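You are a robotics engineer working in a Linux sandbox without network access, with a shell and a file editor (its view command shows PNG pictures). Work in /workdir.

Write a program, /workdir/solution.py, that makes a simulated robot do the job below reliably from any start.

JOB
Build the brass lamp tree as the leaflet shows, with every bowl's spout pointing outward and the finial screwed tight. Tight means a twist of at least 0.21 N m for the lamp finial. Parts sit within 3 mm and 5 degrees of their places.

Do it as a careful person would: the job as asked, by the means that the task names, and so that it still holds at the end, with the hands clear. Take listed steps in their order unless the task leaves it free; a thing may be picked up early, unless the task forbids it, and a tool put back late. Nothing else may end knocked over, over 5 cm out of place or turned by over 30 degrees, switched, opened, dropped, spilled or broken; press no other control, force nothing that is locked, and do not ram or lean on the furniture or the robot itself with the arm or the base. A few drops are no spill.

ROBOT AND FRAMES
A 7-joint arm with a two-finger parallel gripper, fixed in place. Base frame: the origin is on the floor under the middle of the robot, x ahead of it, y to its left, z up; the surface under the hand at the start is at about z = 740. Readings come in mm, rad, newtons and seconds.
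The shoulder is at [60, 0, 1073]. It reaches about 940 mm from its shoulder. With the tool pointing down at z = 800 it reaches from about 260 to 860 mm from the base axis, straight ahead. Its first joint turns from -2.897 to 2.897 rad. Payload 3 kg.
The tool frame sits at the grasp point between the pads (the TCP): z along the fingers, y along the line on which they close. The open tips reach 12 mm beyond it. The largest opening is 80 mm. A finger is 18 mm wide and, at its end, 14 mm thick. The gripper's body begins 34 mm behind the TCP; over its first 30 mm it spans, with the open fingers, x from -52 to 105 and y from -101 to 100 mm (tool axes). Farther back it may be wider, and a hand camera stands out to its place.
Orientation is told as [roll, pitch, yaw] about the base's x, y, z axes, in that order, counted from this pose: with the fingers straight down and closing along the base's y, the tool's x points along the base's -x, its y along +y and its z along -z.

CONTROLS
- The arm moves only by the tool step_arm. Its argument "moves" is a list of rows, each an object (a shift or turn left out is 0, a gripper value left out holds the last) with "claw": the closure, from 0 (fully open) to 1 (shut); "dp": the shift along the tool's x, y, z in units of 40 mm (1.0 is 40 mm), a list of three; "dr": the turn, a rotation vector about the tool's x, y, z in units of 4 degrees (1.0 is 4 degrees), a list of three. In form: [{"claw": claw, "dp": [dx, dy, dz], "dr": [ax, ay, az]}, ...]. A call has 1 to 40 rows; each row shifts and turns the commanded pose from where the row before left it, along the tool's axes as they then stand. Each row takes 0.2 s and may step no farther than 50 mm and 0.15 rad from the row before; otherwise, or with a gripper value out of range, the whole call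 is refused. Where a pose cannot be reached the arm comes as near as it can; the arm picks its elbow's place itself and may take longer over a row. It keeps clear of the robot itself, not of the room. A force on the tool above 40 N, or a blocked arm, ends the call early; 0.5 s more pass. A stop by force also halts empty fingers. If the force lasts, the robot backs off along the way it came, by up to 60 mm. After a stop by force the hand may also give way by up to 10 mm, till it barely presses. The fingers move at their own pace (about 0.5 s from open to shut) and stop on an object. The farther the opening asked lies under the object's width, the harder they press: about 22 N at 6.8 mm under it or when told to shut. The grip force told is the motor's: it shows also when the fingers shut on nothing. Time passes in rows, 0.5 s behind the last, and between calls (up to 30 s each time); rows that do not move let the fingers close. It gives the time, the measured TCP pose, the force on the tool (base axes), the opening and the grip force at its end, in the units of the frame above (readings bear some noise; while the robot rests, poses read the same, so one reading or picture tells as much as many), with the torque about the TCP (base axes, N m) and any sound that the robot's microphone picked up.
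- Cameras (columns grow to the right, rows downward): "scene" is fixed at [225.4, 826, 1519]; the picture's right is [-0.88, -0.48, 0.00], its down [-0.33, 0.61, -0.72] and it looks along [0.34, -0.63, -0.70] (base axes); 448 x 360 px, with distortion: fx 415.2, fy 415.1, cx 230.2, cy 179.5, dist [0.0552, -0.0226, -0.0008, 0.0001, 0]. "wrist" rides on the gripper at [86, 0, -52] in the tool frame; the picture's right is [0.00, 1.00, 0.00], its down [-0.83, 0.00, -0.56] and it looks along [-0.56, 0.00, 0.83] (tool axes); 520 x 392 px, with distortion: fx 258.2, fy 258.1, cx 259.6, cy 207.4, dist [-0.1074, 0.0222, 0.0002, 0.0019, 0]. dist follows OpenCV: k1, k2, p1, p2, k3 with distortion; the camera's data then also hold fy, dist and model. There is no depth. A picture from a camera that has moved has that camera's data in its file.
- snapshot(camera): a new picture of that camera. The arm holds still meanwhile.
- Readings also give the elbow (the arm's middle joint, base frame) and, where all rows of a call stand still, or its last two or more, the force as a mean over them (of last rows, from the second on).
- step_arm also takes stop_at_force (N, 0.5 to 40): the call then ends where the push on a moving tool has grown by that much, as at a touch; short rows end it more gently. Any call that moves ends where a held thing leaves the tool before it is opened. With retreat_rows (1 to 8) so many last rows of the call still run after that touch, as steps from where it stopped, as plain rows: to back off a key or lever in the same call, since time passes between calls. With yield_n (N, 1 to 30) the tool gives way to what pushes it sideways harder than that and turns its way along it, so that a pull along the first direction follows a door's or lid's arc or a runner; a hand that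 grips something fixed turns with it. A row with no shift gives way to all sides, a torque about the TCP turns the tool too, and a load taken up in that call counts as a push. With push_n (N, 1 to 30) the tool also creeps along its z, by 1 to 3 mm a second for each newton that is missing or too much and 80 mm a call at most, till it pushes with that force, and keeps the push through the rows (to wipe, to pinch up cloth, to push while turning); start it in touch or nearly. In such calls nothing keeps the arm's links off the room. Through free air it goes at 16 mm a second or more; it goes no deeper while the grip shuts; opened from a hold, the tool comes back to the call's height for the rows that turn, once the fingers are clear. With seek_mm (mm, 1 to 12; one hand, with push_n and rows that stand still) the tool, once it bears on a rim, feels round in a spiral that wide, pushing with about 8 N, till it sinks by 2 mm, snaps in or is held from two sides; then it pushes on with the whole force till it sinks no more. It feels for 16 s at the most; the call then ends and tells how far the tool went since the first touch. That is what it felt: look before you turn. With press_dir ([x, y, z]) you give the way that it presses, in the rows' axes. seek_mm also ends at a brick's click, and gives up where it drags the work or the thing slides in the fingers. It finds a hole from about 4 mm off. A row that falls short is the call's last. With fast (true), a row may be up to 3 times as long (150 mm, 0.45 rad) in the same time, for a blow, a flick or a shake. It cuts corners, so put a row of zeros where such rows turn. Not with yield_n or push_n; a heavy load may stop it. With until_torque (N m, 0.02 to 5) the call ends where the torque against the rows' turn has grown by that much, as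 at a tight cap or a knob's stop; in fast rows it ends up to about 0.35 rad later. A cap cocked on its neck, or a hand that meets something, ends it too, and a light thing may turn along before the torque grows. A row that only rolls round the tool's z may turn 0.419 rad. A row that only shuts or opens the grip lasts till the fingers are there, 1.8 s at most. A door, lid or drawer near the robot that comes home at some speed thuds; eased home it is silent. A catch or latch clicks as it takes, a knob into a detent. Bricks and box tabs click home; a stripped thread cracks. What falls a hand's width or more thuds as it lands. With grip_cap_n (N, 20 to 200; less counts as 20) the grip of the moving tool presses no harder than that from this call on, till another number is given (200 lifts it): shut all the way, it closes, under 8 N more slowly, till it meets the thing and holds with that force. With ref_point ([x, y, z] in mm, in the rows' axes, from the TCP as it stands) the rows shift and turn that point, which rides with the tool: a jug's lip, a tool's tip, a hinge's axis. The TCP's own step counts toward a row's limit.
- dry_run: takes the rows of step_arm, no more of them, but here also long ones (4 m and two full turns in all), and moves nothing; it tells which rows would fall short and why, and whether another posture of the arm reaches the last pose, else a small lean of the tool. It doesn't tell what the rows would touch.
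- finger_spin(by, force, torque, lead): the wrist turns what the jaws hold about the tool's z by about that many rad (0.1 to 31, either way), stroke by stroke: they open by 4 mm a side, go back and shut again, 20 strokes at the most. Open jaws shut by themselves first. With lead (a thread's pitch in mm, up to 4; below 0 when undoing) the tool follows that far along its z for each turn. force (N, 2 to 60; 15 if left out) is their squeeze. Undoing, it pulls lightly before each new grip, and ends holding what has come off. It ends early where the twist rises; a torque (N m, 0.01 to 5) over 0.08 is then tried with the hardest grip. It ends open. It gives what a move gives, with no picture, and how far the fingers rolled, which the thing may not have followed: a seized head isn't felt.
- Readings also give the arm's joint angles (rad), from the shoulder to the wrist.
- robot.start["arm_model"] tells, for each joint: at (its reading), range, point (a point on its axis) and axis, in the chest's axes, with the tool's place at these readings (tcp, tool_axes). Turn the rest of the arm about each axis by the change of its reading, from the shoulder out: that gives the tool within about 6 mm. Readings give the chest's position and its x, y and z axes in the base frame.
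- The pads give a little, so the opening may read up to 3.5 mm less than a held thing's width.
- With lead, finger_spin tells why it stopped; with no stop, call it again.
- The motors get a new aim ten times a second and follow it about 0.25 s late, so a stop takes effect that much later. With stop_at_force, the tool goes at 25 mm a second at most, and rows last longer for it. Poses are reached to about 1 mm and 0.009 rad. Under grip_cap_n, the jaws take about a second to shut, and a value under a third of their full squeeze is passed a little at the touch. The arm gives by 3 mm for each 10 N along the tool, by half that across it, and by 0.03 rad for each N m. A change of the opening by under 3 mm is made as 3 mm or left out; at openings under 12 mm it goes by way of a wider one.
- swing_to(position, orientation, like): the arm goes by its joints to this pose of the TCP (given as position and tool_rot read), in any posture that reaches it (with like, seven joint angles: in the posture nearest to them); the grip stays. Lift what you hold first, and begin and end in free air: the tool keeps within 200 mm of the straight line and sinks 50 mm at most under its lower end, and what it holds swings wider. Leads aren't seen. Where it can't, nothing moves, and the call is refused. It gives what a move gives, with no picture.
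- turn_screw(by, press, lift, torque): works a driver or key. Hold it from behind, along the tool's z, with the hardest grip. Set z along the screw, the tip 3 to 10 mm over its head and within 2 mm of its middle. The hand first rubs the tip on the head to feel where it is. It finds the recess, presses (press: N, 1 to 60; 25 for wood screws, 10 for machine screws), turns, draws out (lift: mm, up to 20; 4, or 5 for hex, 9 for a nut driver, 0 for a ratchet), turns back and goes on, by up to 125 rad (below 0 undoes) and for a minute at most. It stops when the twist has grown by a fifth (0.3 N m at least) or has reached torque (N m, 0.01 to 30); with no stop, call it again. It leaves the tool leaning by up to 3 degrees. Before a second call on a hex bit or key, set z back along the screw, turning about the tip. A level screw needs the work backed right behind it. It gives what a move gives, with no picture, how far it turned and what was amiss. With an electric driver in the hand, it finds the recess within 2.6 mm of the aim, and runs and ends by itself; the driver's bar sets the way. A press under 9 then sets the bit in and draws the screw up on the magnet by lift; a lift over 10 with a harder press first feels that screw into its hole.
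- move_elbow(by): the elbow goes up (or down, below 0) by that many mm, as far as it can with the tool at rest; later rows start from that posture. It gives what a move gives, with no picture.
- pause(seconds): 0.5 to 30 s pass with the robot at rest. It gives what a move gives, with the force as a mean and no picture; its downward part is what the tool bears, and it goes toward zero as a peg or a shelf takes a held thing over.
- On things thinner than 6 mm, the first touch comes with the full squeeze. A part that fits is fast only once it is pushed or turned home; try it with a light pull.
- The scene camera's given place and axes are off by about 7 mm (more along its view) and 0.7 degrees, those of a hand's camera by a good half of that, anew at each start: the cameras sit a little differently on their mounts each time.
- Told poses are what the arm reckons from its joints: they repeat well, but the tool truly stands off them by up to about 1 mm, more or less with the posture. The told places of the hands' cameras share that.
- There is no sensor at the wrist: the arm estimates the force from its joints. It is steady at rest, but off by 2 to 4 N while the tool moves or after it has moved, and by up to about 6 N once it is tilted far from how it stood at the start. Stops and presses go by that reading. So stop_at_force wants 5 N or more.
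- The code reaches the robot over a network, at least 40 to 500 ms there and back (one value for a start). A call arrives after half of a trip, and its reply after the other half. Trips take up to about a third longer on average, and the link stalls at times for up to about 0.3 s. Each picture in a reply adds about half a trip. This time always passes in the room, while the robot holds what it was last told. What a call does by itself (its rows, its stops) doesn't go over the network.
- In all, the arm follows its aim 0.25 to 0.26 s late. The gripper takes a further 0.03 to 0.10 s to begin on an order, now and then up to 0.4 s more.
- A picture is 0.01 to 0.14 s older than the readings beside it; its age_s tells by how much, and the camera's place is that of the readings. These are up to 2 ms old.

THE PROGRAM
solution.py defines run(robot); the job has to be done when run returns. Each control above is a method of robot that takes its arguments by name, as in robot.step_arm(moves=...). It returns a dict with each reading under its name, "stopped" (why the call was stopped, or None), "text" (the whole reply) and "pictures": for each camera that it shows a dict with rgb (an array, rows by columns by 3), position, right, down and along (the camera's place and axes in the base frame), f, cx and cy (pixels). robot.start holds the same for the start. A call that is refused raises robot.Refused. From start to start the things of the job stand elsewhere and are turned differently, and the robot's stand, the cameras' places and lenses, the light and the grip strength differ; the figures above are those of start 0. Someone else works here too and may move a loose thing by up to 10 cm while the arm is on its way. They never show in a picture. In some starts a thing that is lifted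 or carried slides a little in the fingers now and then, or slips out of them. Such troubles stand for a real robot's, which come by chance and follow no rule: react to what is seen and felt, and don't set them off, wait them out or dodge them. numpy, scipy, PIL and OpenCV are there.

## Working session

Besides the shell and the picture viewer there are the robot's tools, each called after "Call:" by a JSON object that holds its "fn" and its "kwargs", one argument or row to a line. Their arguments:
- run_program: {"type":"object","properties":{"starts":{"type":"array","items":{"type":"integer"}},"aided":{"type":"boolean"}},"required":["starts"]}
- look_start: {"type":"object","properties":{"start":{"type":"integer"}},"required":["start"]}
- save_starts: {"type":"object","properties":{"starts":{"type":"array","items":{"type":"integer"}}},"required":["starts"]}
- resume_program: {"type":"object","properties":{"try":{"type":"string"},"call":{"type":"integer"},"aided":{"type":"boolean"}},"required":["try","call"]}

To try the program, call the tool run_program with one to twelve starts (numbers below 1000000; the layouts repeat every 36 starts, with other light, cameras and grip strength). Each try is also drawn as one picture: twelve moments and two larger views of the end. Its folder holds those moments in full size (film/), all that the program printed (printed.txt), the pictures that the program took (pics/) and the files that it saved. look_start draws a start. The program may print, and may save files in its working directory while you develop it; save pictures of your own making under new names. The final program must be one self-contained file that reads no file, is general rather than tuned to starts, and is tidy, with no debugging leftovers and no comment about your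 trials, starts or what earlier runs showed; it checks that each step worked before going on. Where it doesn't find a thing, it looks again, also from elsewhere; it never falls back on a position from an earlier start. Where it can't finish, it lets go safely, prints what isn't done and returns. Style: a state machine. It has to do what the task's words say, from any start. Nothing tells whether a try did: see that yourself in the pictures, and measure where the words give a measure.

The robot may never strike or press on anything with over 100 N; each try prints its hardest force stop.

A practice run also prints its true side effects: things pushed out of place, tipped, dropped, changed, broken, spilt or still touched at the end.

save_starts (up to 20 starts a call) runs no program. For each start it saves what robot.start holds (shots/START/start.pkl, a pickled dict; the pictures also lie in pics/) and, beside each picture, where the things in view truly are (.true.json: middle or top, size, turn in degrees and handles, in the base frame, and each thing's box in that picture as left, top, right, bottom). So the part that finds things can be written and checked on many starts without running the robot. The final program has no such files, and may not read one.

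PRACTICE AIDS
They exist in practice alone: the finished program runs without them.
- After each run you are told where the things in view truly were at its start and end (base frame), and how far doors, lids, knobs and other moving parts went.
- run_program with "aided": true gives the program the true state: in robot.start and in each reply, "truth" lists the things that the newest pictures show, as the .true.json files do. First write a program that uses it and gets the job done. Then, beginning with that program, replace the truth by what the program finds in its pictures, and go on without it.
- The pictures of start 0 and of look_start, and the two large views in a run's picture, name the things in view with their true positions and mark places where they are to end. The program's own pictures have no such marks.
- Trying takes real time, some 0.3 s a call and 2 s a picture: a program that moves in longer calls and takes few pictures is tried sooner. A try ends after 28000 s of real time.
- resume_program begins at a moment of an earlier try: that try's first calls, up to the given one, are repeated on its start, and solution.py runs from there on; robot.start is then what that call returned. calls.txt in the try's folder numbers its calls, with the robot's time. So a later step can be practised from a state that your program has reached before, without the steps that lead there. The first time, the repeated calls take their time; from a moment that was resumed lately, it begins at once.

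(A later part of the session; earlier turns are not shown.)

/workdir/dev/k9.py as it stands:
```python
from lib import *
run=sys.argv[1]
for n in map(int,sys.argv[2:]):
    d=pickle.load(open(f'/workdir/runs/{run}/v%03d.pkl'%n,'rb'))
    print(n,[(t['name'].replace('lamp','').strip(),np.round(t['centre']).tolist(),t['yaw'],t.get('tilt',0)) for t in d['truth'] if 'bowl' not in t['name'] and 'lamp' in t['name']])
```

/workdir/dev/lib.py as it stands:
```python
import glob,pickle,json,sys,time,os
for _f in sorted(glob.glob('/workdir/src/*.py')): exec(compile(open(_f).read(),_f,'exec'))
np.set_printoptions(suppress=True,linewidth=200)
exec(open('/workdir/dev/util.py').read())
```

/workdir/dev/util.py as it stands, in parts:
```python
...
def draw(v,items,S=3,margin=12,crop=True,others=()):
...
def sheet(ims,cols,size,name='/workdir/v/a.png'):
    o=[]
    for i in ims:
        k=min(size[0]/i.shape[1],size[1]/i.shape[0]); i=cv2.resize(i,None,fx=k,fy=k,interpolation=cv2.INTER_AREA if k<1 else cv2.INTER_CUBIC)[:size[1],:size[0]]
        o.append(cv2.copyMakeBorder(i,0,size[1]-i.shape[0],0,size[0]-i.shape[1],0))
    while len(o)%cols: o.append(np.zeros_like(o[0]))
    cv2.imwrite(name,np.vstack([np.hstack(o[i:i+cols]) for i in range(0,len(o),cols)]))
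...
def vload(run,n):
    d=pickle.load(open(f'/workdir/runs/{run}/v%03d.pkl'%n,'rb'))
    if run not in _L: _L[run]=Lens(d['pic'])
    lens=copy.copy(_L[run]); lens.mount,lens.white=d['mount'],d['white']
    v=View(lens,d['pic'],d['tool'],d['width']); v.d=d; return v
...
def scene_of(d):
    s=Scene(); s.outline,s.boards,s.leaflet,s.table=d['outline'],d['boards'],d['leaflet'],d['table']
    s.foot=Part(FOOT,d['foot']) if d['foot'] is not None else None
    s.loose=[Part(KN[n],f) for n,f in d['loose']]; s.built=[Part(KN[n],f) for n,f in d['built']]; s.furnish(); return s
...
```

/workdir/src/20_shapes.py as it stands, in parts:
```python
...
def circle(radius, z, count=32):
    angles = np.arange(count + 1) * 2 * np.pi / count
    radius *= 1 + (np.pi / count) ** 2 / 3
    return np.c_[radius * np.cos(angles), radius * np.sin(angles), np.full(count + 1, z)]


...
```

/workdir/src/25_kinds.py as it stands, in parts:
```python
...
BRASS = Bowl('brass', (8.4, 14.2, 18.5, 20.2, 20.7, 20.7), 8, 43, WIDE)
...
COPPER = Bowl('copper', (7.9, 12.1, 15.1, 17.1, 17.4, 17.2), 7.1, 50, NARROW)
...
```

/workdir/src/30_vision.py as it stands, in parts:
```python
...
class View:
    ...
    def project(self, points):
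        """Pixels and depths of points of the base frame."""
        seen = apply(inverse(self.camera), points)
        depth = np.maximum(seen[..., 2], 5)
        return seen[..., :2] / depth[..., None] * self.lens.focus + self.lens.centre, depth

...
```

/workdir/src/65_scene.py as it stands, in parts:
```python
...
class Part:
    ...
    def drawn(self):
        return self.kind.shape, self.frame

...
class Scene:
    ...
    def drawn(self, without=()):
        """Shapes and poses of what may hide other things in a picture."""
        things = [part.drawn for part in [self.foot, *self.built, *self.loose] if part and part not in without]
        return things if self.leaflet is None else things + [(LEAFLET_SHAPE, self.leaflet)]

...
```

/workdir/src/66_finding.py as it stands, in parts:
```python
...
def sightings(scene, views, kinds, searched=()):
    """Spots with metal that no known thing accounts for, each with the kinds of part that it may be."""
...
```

```bash
cd /workdir; grep -v "SPIN\|STOP" runs/027_start6/log.txt | sed 's/  */ /g; s/\.0,/,/g; s/\.0\]/]/g' | cut -c1-150 | head -120
```

```text
 1309 start rel 0 foot [630, 134] 138 fin [630, 134, 962] tool [ 630.5 134.1 1004.9] T [-0.17, 0.05, 0.08] F [1.5, 1.1, -0.6]
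 1319 centred 20 rel 0 foot [630, 134] 138 fin [630, 134, 962] tool [630.1 134.1 956.3] T [-0.22, 0, 0.01] F [0.9, 0.6, -0.5]
clock: 1378.4
position: [630.3, 134.2, 953.7]
tool_rot: [-0.002, -0.01, -1.251]
wrist_force: [1.5, 1.6, -0.4]
mean force: [1.48, 1.57, -0.46]
ft_torque: [-0.19, 0.07, 0.06]
grip_width: 44.7
gripper_force: 0.1
joint angles: [0.321, 0.253, -0.091, 2.058, 0.017, 0.833, 1.471]
elbow: [213, 42.9, 1358]
chest position: [0.1, -0, 1073.1]
chest axes: [[1, 0, 0], [0, 1, 0], [0, 0, 1]]
fingers rolled: 17.994
strokes: 7
 1378 spin 18.0: 17.99/7 rel -50 foot [630, 134] 138 fin [630, 134, 959] tool [630.3 134.2 953.7] T [-0.19, 0.07, 0.06] F [1.5, 1.6, -0.4]
 1390 centred 20 rel -50 foot [630, 134] 138 fin [630, 134, 959] tool [630.3 133.9 953.3] T [-0.23, -0.13, -0.03] F [0.1, 1.5, -0.6]
 1427 spin 11.0: 11.00/5 rel -141 foot [630, 134] 138 fin [630, 134, 957] tool [630.4 134.2 951.5] T [-0.03, 0.04, 0.05] F [0.8, 0.2, -0.6]
 1438 centred 20 rel -141 foot [630, 134] 138 fin [630, 134, 957] tool [630.5 134.3 951.5] T [-0.23, -0.03, -0.01] F [0.9, 1.4, -0.3]
 1446 spin 2.0: 2.01/2 rel -27 foot [630, 134] 138 fin [630, 134, 957] tool [630.5 134.1 951.2] T [-0.26, 0.08, -0.06] F [1.4, 1.6, -0.2]
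 1466 spin 2.0: 2.01/3 rel 88 foot [630, 134] 138 fin [630, 134, 957] tool [630.6 134.4 950.3] T [-0.19, -0.04, 0.01] F [0.6, 0.7, -0.3]
 1486 spin 2.0: 2.01/3 rel -157 foot [630, 134] 138 fin [630, 134, 956] tool [630.7 134.3 949.9] T [-0.11, -0.04, -0.01] F [0.4, 1.1, -0.2]
 1506 spin 2.0: 2.01/3 rel -42 foot [630, 134] 138 fin [630, 134, 956] tool [630.6 134.3 949.3] T [-0.07, -0.08, 0.04] F [0.4, 0.6, 0]
 1527 spin 2.0: 2.01/3 rel 14 foot [630, 134] 138 fin [630, 134, 956] tool [629.9 134.4 949.2] T [-0.14, 0.04, 0.09] F [1, 0.1, -0.8]
 1549 spin 1.5: 1.50/3 rel 19 foot [630, 134] 138 fin [630, 134, 956] tool [630.5 134.3 949.3] T [-0.18, -0.06, 0.01] F [0.5, 1.2, 0.3]
 1563 spin 1.5: 1.50/2 rel 20 foot [630, 134] 138 fin [630, 134, 956] tool [630.5 134.3 949.3] T [-0.32, -0.1, -0.01] F [0.2, 2.4, 0.5]
 1592 spin 1.5: 1.50/3 rel 21 foot [630, 134] 138 fin [630, 134, 956] tool [630. 134.5 949.5] T [-0.08, 0.05, -0.02] F [1.2, 0.1, -0.8]
 1606 spin 1.5: 1.50/2 rel 21 foot [630, 134] 138 fin [630, 134, 956] tool [629.6 133.5 949.4] T [0.02, -0.1, -0.1] F [-0.4, 0.3, -0.5]
 1626 spin 1.5: 1.50/2 rel 21 foot [630, 134] 137 fin [630, 134, 956] tool [630. 133.8 949.5] T [-0.19, -0.11, 0.12] F [-0.2, 1, -0.6]
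 1647 spin 1.5: 1.50/3 rel 22 foot [630, 134] 137 fin [630, 134, 956] tool [630.3 133.7 949.5] T [-0.15, -0.15, 0.03] F [-0.2, 0.6, -0.5]
 1660 spin 1.5: 1.50/2 rel 22 foot [630, 134] 137 fin [630, 134, 956] tool [630.4 132.9 949.6] T [-0.27, 0.04, 0.01] F [1.9, 1.5, 0]
 1682 spin 1.5: 1.50/2 rel 23 foot [630, 134] 137 fin [630, 134, 956] tool [629.9 134.4 950. ] T [-0.26, 0.04, -0.09] F [1.2, 1.4, -0.8]
 1697 spin 1.5: 1.50/2 rel 23 foot [630, 134] 137 fin [630, 134, 956] tool [630.1 134. 949.8] T [-0.1, 0.04, 0.04] F [0.9, 0, -1]
 1709 centred 20 rel 23 foot [630, 134] 137 fin [630, 134, 956] tool [629.6 133.6 950.1] T [-0.04, -0.02, -0.01] F [1.4, 0.3, -0.5]
 1712 shut w28.5 F21 rel 23 foot [630, 134] 137 fin [630, 134, 956] tool [629.8 133.5 950.1] T [-0.11, -0.08, -0.03] F [1.1, -0.2, -0.1]
 1715 roll 5 rel 23 foot [630, 134] 137 fin [630, 134, 956] tool [629.8 133.5 950.1] T [-0.21, -0.2, 0.01] F [0.8, 1.7, -1.1]
 1718 roll 10 rel 23 foot [630, 134] 137 fin [630, 134, 956] tool [629.6 133.3 950. ] T [-0.09, -0.15, -0.03] F [-0.1, 0.4, -1.2]
 1722 roll 15 rel 24 foot [630, 134] 137 fin [630, 134, 956] tool [629.6 133.5 950. ] T [-0.08, -0.13, 0.24] F [0, 1.1, -2.2]
 1725 roll 20 rel 24 foot [630, 134] 137 fin [630, 134, 956] tool [629.6 133.5 950. ] T [-0.13, -0.2, -0.02] F [-0.4, -0.1, -0.7]
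 1728 roll 25 rel 24 foot [630, 134] 137 fin [630, 134, 956] tool [629.6 133.5 950. ] T [-0.02, -0.06, 0.02] F [0.4, 0.2, -0.6]
 1731 roll 30 rel 24 foot [630, 134] 137 fin [630, 134, 956] tool [629.5 133.6 950. ] T [-0.05, -0.04, -0.05] F [0.8, 1, -1]
 1735 roll 35 rel 24 foot [630, 134] 137 fin [630, 134, 956] tool [629.4 133.6 949.9] T [-0.06, -0.01, -0.07] F [1.3, 0, 0.7]
 1738 roll 40 rel 24 foot [630, 134] 137 fin [630, 134, 956] tool [629.6 133.7 949.9] T [-0.06, 0.08, -0.07] F [1.2, 0.9, -0.1]
 1741 open rel 24 foot [630, 134] 137 fin [630, 134, 956] tool [629.6 133.7 949.9] T [-0.11, 0.06, -0.11] F [1.2, 0.9, -0.1]
 1744 centred 20 rel 24 foot [630, 134] 137 fin [630, 134, 956] tool [630.2 133.9 949.9] T [-0.12, -0.12, -0.08] F [-0.7, 1.1, -1.1]
 1752 spin -1.2: -1.20/2 rel 24 foot [630, 134] 137 fin [630, 134, 956] tool [630.1 133.5 950. ] T [0.06, -0.14, -0.03] F [-0.3, -1.6, -0.2]
 1762 centred 20 rel 24 foot [630, 134] 137 fin [630, 134, 956] tool [630.3 133.8 949.8] T [-0.13, -0.1, 0.02] F [0.2, 0.7, -1.2]
 1765 shut w28.5 F21 rel 24 foot [630, 134] 137 fin [630, 134, 956] tool [630.1 133.9 949.9] T [-0.1, -0.05, 0.05] F [-1.3, 1.2, 0]
 1769 roll 6 rel 24 foot [630, 134] 137 fin [630, 134, 956] tool [629.8 133.5 949.9] T [-0.13, 0.02, 0.05] F [0.9, 0.6, -0.6]
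 1772 roll 12 rel 24 foot [630, 134] 137 fin [630, 134, 956] tool [629.9 133.6 949.8] T [-0.05, 0.02, 0.04] F [0.7, -0.7, -1.2]
 1776 roll 18 rel 24 foot [630, 134] 137 fin [630, 134, 956] tool [629.9 133.6 949.8] T [-0.04, 0.12, 0.07] F [1.5, -0.2, -0.9]
 1779 roll 24 rel 24 foot [630, 134] 137 fin [630, 134, 956] tool [629.8 133.6 949.8] T [-0.13, -0.06, 0.07] F [0.5, 1.1, -0.7]
 1783 roll 30 rel 24 foot [630, 134] 137 fin [630, 134, 956] tool [629.9 133.5 949.9] T [-0.15, -0.1, -0.22] F [0.1, -0.3, -1.3]
 1786 roll 36 rel 24 foot [630, 134] 137 fin [630, 134, 956] tool [629.9 133.6 949.9] T [-0.16, -0.09, -0.01] F [0.6, 0.2, 0.2]
 1790 roll 42 rel 24 foot [630, 134] 137 fin [630, 134, 956] tool [630. 133.7 949.9] T [-0.17, -0.02, 0.16] F [0.5, 0.8, 0.8]
 1793 roll 48 rel 24 foot [630, 134] 137 fin [630, 134, 956] tool [630.2 133.7 949.9] T [-0.19, -0.08, 0.07] F [-0.5, 1.2, -1.6]
 1797 roll 54 rel 25 foot [630, 134] 137 fin [630, 134, 956] tool [630.1 133.7 949.9] T [-0.1, 0.03, -0.19] F [0.9, -0.1, 0]
 1800 roll 60 rel 25 foot [630, 134] 137 fin [630, 134, 956] tool [630.2 133.7 949.9] T [-0.06, 0.15, -0.04] F [1.6, 0.5, -0.1]
 1804 roll 66 rel 25 foot [630, 134] 137 fin [630, 134, 956] tool [630. 133.7 949.9] T [0.07, -0.05, 0.01] F [0, 0.1, -2]
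 1807 roll 72 rel 25 foot [630, 134] 137 fin [630, 134, 956] tool [630. 133.8 949.9] T [-0.14, -0.01, -0.08] F [0.8, 0.1, -0.2]
 1811 roll 78 rel 25 foot [630, 134] 137 fin [630, 134, 956] tool [629.8 133.9 949.9] T [-0.14, -0.09, -0.07] F [0.2, 2, -0.1]
 1814 roll 84 rel 25 foot [630, 134] 137 fin [630, 134, 956] tool [630. 133.9 949.9] T [0.06, -0.12, 0.15] F [-0.5, 0.2, 0]
 1818 roll 90 rel 25 foot [630, 134] 137 fin [630, 134, 956] tool [630. 133.9 949.9] T [-0.01, -0.09, 0.13] F [0.4, -0.1, -0.5]
 1821 roll 96 rel 25 foot [630, 134] 137 fin [630, 134, 956] tool [630. 133.9 949.9] T [-0.15, 0.08, 0.04] F [0.5, -0.5, 1]
 1824 open rel 25 foot [630, 134] 137 fin [630, 134, 956] tool [630. 133.9 949.9] T [-0.09, 0.02, -0.01] F [0.8, -0.5, 0.5]
 1831 centred 20 rel 25 foot [630, 134] 137 fin [630, 134, 956] tool [629.9 133.8 950. ] T [-0.04, -0.12, -0.07] F [-1, 0.4, -0.6]
 1839 spin -1.2: -1.20/2 rel 25 foot [630, 134] 137 fin [630, 134, 956] tool [630.4 133.6 949.9] T [0.06, 0.01, 0.04] F [1.4, -0.1, -1.3]
 1849 centred 15 rel 25 foot [630, 134] 137 fin [630, 134, 956] tool [630.5 133.8 947.5] T [0.1, -0.01, 0.05] F [0.4, -2, 18.4]
 1857 spin 1.5: 1.50/2 rel 25 foot [630, 134] 137 fin [630, 134, 956] tool [629.9 134. 947.7] T [-0.17, -0.02, 0.01] F [0.3, 1, 3.1]
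 1871 spin 1.5: 1.50/2 rel 25 foot [630, 134] 136 fin [630, 134, 956] tool [630.4 133.8 947.7] T [0, -0.06, -0.13] F [0.6, 0.1, 0.4]
 1885 spin 1.5: 1.50/2 rel 26 foot [630, 134] 136 fin [630, 134, 956] tool [629.7 133.6 948.2] T [-0.1, 0.09, -0.07] F [1.9, 0.9, -1]
 1905 spin 1.5: 1.50/2 rel 27 foot [630, 134] 135 fin [630, 134, 956] tool [630. 133.4 948.2] T [-0.1, 0.02, -0.15] F [1, 1.3, 0.3]
 1934 spin 1.5: 1.50/4 rel 28 foot [630, 133] 135 fin [630, 133, 956] tool [629.9 133.4 948.1] T [-0.11, 0.12, -0.07] F [1.8, 1.4, 0.5]
 1958 spin 1.5: 1.50/2 rel 29 foot [629, 133] 135 fin [629, 133, 956] tool [629.7 133.2 948.1] T [-0.2, -0.03, -0.01] F [0.9, 1, -1.3]
 1992 spin 1.5: 1.50/4 rel 30 foot [629, 133] 134 fin [629, 133, 956] tool [629.7 132.6 948.6] T [-0.35, -0.02, -0.11] F [0.4, 2.2, -1.6]
clock: 2004.4
position: [629.4, 132.8, 948.3]
tool_rot: [0, -0.002, -0.918]
wrist_force: [0.4, 1.3, -0.6]
mean force: [0.31, 1.4, -0.61]
ft_torque: [-0.1, -0.18, -0.09]
grip_width: 44.3
gripper_force: 0.1
joint angles: [0.255, 0.257, -0.026, 2.066, 0.007, 0.817, 1.143]
elbow: [214.9, 38, 1358]
chest position: [0.1, -0, 1073.1]
chest axes: [[1, 0, 0], [0, 1, 0], [0, 0, 1]]
fingers rolled: 0.035
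strokes: 2
stopped: the twist at the wrist rose to the torque asked for
 2004 spin 1.5: 0.04/2 the twist at rel 30 foot [629, 133] 134 fin [629, 133, 956] tool [629.4 132.8 948.3] T [-0.1, -0.18, -0.09] F [0.4, 1.3, -0.6]
 2015 centred 20 rel 30 foot [629, 133] 134 fin [629, 133, 956] tool [628.3 133.1 950.3] T [-0.13, -0.16, -0.01] F [0.1, 0.7, -0.7]
 2023 spin -1.2: -1.20/2 rel 30 foot [629, 133] 134 fin [629, 133, 956] tool [629.6 133. 950.7] T [-0.17, 0.01, -0.13] F [1.1, 1.1, -0.9]
 2033 centred 20 rel 30 foot [629, 133] 134 fin [629, 133, 956] tool [629.4 133.5 950. ] T [-0.21, -0.08, -0.12] F [0.4, 1.3, 0]
 2042 spin 1.5: 1.50/2 rel 29 foot [629, 133] 133 fin [629, 133, 956] tool [629.3 133.1 950. ] T [-0.18, -0.14, 0.03] F [-0.7, 0.3, 0]
 2066 spin 1.5: 1.50/3 rel 30 foot [629, 133] 133 fin [629, 133, 956] tool [629.2 133.3 949.8] T [-0.04, -0.02, 0] F [0.6, 0.7, -1.6]
 2087 spin 1.5: 1.50/2 rel 30 foot [629, 133] 133 fin [629, 133, 956] tool [629.5 133. 950.1] T [-0.14, -0.06, -0.1] F [0.6, 1, -0.2]
 2101 spin 1.5: 1.50/2 rel 30 foot [629, 133] 133 fin [629, 133, 956] tool [629.5 132.8 949.9] T [-0.03, -0.17, -0.08] F [-0.7, 0.3, 0.3]
 2116 spin 1.5: 1.50/2 rel 31 foot [629, 133] 133 fin [629, 133, 956] tool [629.4 132.7 949.7] T [-0.17, -0.05, 0] F [1.1, 0.9, -0.7]
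 2147 spin 1.5: 1.50/3 rel 31 foot [629, 133] 133 fin [629, 133, 956] tool [629.1 133.1 949.7] T [-0.29, -0.12, -0.09] F [0.1, 2.6, 0.1]
 2162 spin 1.5: 1.50/2 rel 31 foot [629, 133] 132 fin [629, 133, 956] tool [628.8 133.5 949.2] T [-0.19, -0.25, -0.05] F [-1.1, 0.2, -0.7]
 2184 spin 1.5: 1.50/2 rel 31 foot [629, 133] 132 fin [629, 133, 956] tool [629.1 132.9 949.6] T [-0.14, -0.2, -0.18] F [-0.1, 0.7, -1]
 2209 spin 1.5: 1.50/3 rel 31 foot [629, 133] 132 fin [629, 133, 956] tool [629.1 133.2 949.7] T [-0.26, -0.24, -0.05] F [-0.1, 1.2, -0.1]
 2221 centred 20 rel 31 foot [629, 133] 132 fin [629, 133, 956] tool [629.8 133.3 949.3] T [-0.18, -0.13, -0.03] F [0.3, 1.2, 0.1]
 2228 spin 1.0: 0.99/1 rel 31 foot [629, 133] 132 fin [629, 133, 956] tool [629.6 132.9 949.3] T [-0.13, -0.25, -0.11] F [0, 0.5, -0.6]
 2237 centred 20 rel 31 foot [629, 133] 132 fin [629, 133, 956] tool [629.4 133.2 949.4] T [-0.12, -0.2, 0] F [0.1, 0, -0.1]
 2244 spin 1.0: 0.99/1 rel 32 foot [629, 133] 132 fin [629, 133, 956] tool [629.8 132.8 949.4] T [-0.19, -0.14, -0.08] F [-0.5, 0.8, -1.2]
```

```bash
cd /workdir; grep "rel " runs/028_start21/log.txt | sed 's/  */ /g; s/\.0,/,/g; s/\.0\]/]/g; s/ fin \[[^]]*\]//; s/tool \[ *[0-9.]* *[0-9.]* */z/; s/T \[[^,]*,[^,]*,/Tz/; s/F \[[^,]*,[^,]*,/Fz/' | cut -c1-110; ls runs/027_start6/film runs/027_start6/pics | head -20
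```

```text
 1078 start rel 0 foot [660, 32] 158 z1004.1] Tz -0.09] Fz 0.2]
 1091 centred 20 rel 0 foot [660, 32] 158 z956.2] Tz -0.07] Fz -0.5]
 1153 spin 18.0: 17.99/7 rel -46 foot [660, 32] 158 z953.2] Tz -0.19] Fz 0.2]
 1166 centred 20 rel -46 foot [660, 32] 158 z953.1] Tz -0.11] Fz -0.7]
 1207 spin 11.0: 11.00/5 rel -135 foot [660, 32] 158 z951.7] Tz -0.09] Fz -0.7]
 1218 centred 20 rel -135 foot [660, 32] 158 z951.6] Tz -0.11] Fz 0]
 1226 spin 2.0: 2.01/2 rel -21 foot [660, 32] 158 z951.4] Tz -0.08] Fz -1.6]
 1248 spin 2.0: 2.01/3 rel 94 foot [660, 32] 158 z951.2] Tz -0.21] Fz -2.1]
 1270 spin 2.0: 2.01/3 rel -151 foot [660, 32] 158 z951.2] Tz -0.11] Fz -1.2]
 1292 spin 2.0: 2.01/3 rel -37 foot [660, 32] 158 z950.7] Tz -0.06] Fz 0]
 1316 spin 2.0: 1.45/3 the twist at rel 20 foot [660, 32] 158 z950.7] Tz -0.18] Fz 0.1]
 1329 centred 20 rel 20 foot [660, 32] 158 z949.8] Tz -0.11] Fz -0.8]
 1333 shut w28.1 F41 rel 20 foot [660, 32] 158 z949.7] Tz -0.13] Fz -0.2]
 1337 roll 5 rel 25 foot [660, 32] 158 z949.7] Tz 0.27] Fz 1.4]
 1340 roll 10 rel 25 foot [660, 32] 158 z949.7] Tz 0.21] Fz 1.2]
 1344 roll 15 rel 26 foot [660, 32] 158 z949.7] Tz 0.09] Fz -0.4]
 1348 roll 20 rel 26 foot [660, 32] 158 z949.7] Tz -0.1] Fz -1.7]
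 1351 roll 25 rel 26 foot [660, 32] 158 z949.7] Tz 0.03] Fz -0.2]
 1355 roll 30 rel 29 foot [660, 32] 158 z949.7] Tz 0.07] Fz 0.6]
 1359 roll 35 rel 30 foot [660, 32] 158 z949.8] Tz 0.16] Fz 0]
 1363 roll 40 rel 30 foot [660, 32] 158 z949.8] Tz 0.14] Fz 0.3]
 1366 open rel 30 foot [660, 32] 158 z950.1] Tz -0.04] Fz -1.1]
 1375 centred 20 rel 30 foot [660, 32] 158 z949.8] Tz -0.16] Fz -0.1]
 1387 spin -1.2: -0.02/2 the twist at rel 30 foot [660, 32] 158 z949.7] Tz -0.2] Fz -0.7]
 1391 centred 20 rel 30 foot [660, 32] 158 z950. ] Tz -0.23] Fz -0.5]
 1395 shut w28.4 F41 rel 30 foot [660, 32] 158 z950. ] Tz -0.3] Fz -0.7]
 1399 roll 6 rel 30 foot [660, 32] 158 z949.9] Tz -0.06] Fz -1.2]
 1403 roll 12 rel 30 foot [660, 32] 157 z949.9] Tz 0.02] Fz 0.8]
 1406 roll 18 rel 30 foot [660, 32] 157 z950. ] Tz -0.1] Fz 0.9]
 1410 roll 24 rel 30 foot [660, 32] 157 z950. ] Tz -0.09] Fz -0.7]
 1414 roll 30 rel 31 foot [660, 32] 157 z949.9] Tz 0.13] Fz 0.4]
 1418 roll 36 rel 31 foot [660, 32] 157 z949.9] Tz 0.09] Fz -0.1]
 1422 roll 42 rel 32 foot [660, 32] 157 z949.9] Tz 0.05] Fz 1]
 1426 roll 48 rel 32 foot [660, 32] 157 z949.9] Tz -0.09] Fz -0.5]
 1430 roll 54 rel 32 foot [660, 32] 157 z949.9] Tz 0.17] Fz -0.3]
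 1433 roll 60 rel 33 foot [660, 32] 157 z949.9] Tz 0.32] Fz -0.4]
 1437 roll 66 rel 33 foot [660, 32] 157 z949.9] Tz 0.07] Fz -0.2]
 1441 roll 72 rel 33 foot [660, 32] 157 z949.9] Tz 0.15] Fz -0.7]
 1445 roll 78 rel 34 foot [660, 32] 157 z949.9] Tz 0.14] Fz 0.6]
 1449 roll 84 rel 34 foot [660, 32] 157 z949.9] Tz 0.07] Fz -0.8]
 1453 roll 90 rel 35 foot [660, 32] 157 z949.9] Tz 0.01] Fz -1.1]
 1457 roll 96 rel 35 foot [660, 32] 157 z949.9] Tz 0.07] Fz 1.1]
 1460 open rel 35 foot [660, 32] 157 z950. ] Tz -0.19] Fz 1]
 1471 centred 20 rel 35 foot [660, 32] 157 z949.8] Tz -0.12] Fz -0.2]
 1483 spin -1.2: -0.02/2 the twist at rel 35 foot [660, 32] 157 z949.9] Tz -0.21] Fz -0.5]
 1491 centred 15 rel 35 foot [660, 32] 157 z946.7] Tz -0.14] Fz 14.2]
 1500 spin 1.5: 1.50/2 rel 35 foot [660, 31] 157 z946.9] Tz -0.19] Fz -1.4]
 1517 spin 1.5: 0.94/2 the twist at rel 36 foot [660, 31] 157 z947.2] Tz -0.24] Fz -0.3]
 1529 centred 20 rel 36 foot [660, 31] 157 z950.6] Tz -0.19] Fz -0.9]
 1541 spin -1.2: -0.02/2 the twist at rel 36 foot [661, 31] 157 z950.7] Tz -0.08] Fz -1.2]
 1545 centred 20 rel 36 foot [661, 31] 157 z949.9] Tz -0.11] Fz 0.1]
 1558 spin 1.5: 0.02/2 the twist at rel 36 foot [661, 31] 157 z949.5] Tz -0.1] Fz -0.8]
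 1567 centred 20 rel 36 foot [661, 31] 157 z950.8] Tz -0.1] Fz -0.2]
 1574 spin 1.0: 0.99/1 rel 36 foot [661, 31] 157 z950.7] Tz -0.08] Fz -0.2]
 1584 centred 20 rel 36 foot [661, 31] 157 z949.8] Tz 0.09] Fz -1.1]
 1593 spin 1.0: 0.99/1 rel 36 foot [661, 31] 157 z950. ] Tz -0.25] Fz -1.6]
runs/027_start6/film:
00_0s.png
01_57s.png
02_105s.png
03_203s.png
04_322s.png
05_503s.png
06_740s.png
07_916s.png
08_1128s.png
09_1466s.png
10_1830s.png
11_2248s.png

runs/027_start6/pics:
1001_wrist.json
1001_wrist.png
1004_wrist.json
1004_wrist.png
1006_wrist.json
```

View /workdir/runs/027_start6/film.png

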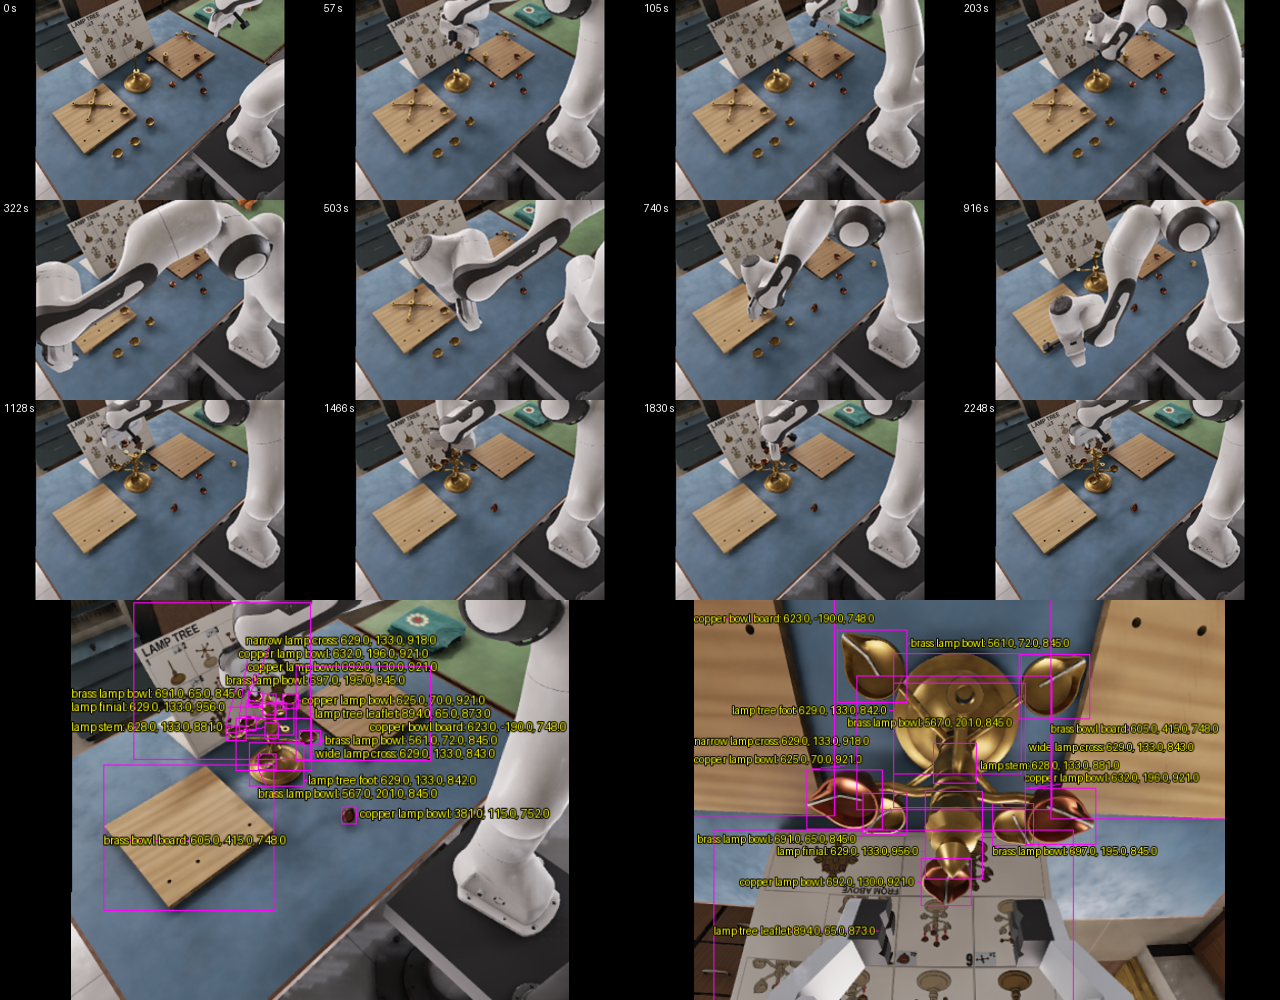

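```bash
cd /workdir
cd dev; cat > k12.py <<'E'
from lib import *
ims=[]
for a in sys.argv[1:]:
    run,n=a.rsplit(':',1); v=vload(run,int(n)); sc=scene_of(v.d['scene'])
    f=sightings(sc,[v],[BRASS,COPPER]); im=draw(v,sc.drawn()[:-1],S=2,crop=False)
    for s,k in f:
        print(a,s.round(),k[0].metal,np.linalg.norm((s-v.tool[:3,3])[:2]).round()); u=v.project(s)[0]; cv2.circle(im,tuple((u*2).astype(int)),30,(0,0,255),3)
    ims.append(im)
sheet(ims,2,(750,560))
E
python k12.py 026_start1:53 026_start1:69 026_start2:95 026_start9:278
```

```text
026_start1:53 [822. -33. 758.] brass 66.0
026_start1:69 [822. -33. 758.] brass 66.0
026_start2:95 [ 129. -762.  757.] copper 115.0
026_start2:95 [  90. -723.  757.] copper 121.0
026_start9:278 [819. 147. 758.] brass 80.0
```

View /workdir/v/a.png

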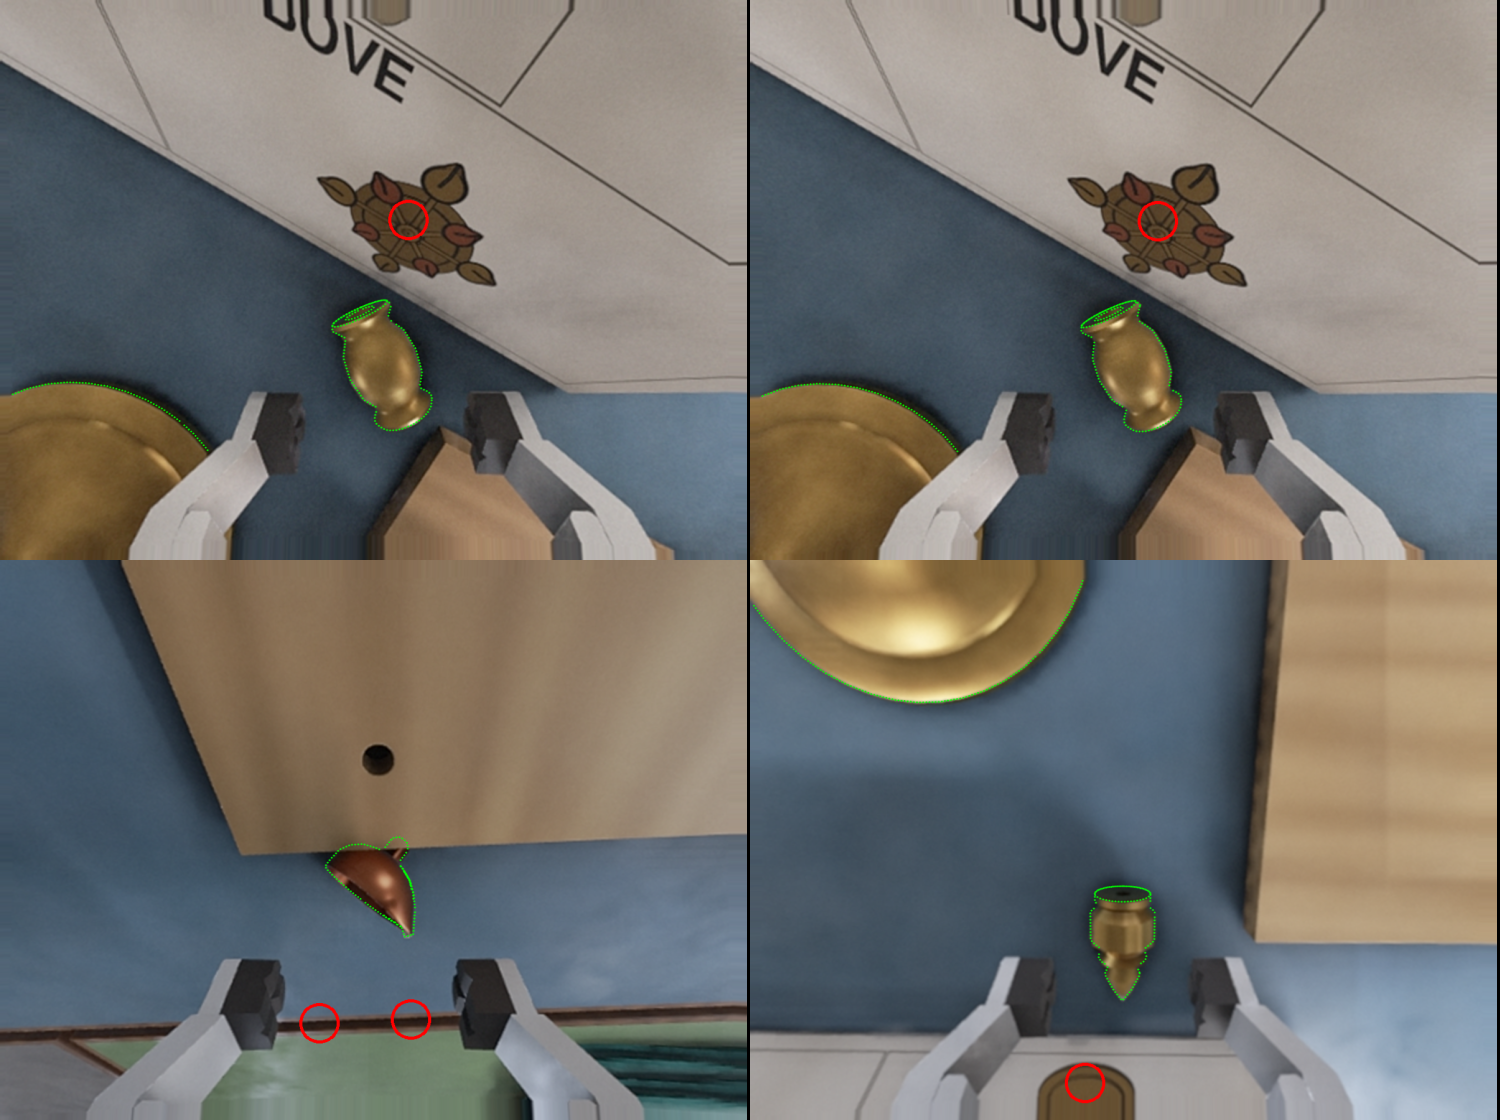

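```bash
cd /workdir/dev; for s in 0 1 2 6 9 10 12 21; do echo -n "$s: "; grep -B4 ' sight_foot v' ../runs/026_start$s/log.txt | tail -5 | sed 's/.*rod //; s/.*sight_foot v\([0-9]*\).* y\([-0-9.]*\) .*/v\1 est \2/' | tr '\n' ' '; n=$(grep ' sight_foot v' ../runs/026_start$s/log.txt | tail -1 | sed 's/.* v\([0-9]*\)-.*/\1/'); python k9.py 026_start$s $n | grep -o "'tree foot', [^)]*"; done; grep -c adjust ../runs/026_start*/log.txt; grep "lamp v.*brass" ../runs/026_start0/log.txt | awk '{print $2,$(NF-2),$(NF-1)}' | tr '\n' ';' | cut -c1-900
```

```text
0: -9.3 -4.6 -4.6 -12.5 v55 est -5.1 'tree foot', [732.0, 121.0, 842.0], 177.0, 0
1: -0.4 0.5 -0.7 -0.2 v110 est 83.0 'tree foot', [614.0, 33.0, 842.0], 84.0, 0
2: -0.2 0.5 0.1 -0.8 v52 est 45.0 'tree foot', [580.0, -423.0, 842.0], 45.0, 0
6: 0.7 0.9 1.3 1.3 v85 est 48.1 'tree foot', [630.0, 134.0, 842.0], 138.0, 0
9: 5.1 4.8 2.1 3.1 v51 est 5.9 'tree foot', [569.0, 81.0, 842.0], -175.0, 0
10: -1.1 -0.4 -0.1 -0.5 v77 est 0.1 'tree foot', [612.0, -6.0, 842.0], -180.0, 0
12: 0.2 -0.7 0.0 -0.9 v51 est 11.0 'tree foot', [604.0, 94.0, 842.0], 101.0, 0
21: -3.9 -2.4 -2.7 -3.6 v11 est 67.9 'tree foot', [660.0, 32.0, 842.0], 158.0, 0
../runs/026_start0/log.txt:1
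../runs/026_start1/log.txt:0
../runs/026_start10/log.txt:0
../runs/026_start12/log.txt:3
../runs/026_start2/log.txt:0
../runs/026_start21/log.txt:0
../runs/026_start6/log.txt:0
../runs/026_start9/log.txt:0
v78 y-2.2 x0.2;v82 y-1.0 x0.2;v86 y-0.1 x0.1;v90 y-0.4 x-0.3;v92 y-0.0 x-0.7;v92 y0.3 x-0.7;v92 y-0.7 x-0.7;v92 y0.5 x-0.7;v114 y-0.4 x-1.0;v114 y-1.1 x-1.0;v114 y-0.2 x-1.0;v114 y0.8 x-1.0;v117 y0.4 x0.0;v119 y-1.6 x-0.1;v119 y0.1 x-0.1;v119 y0.9 x-0.1;v119 y-1.0 x-0.1;v133 y-1.3 x-0.5;v133 y1.5 x-0.5;v133 y1.6 x-0.5;v133 y0.3 x-0.5;v147 y-0.9 x-0.4;v147 y1.7 x-0.4;v147 y1.9 x-0.4;v147 y0.3 x-0.4;v161 y-2.5 x-0.5;v161 y1.2 x-0.5;v161 y0.3 x-0.5;v161 y-0.1 x-0.5;v184 y-0.5 x-0.2;v184 y-0.5 x-0.2;v184 y2.5 x-0.2;v184 y-0.3 x-0.2;v202 y-1.1 x-0.0;v202 y0.2 x-0.0;v202 y2.1 x-0.0;v202 y-0.6 x-0.0;v213 y-1.7 x-4.3;v213 y0.5 x-4.3;v213 y0.9 x-4.3;v213 y-0.3 x-4.3;
```

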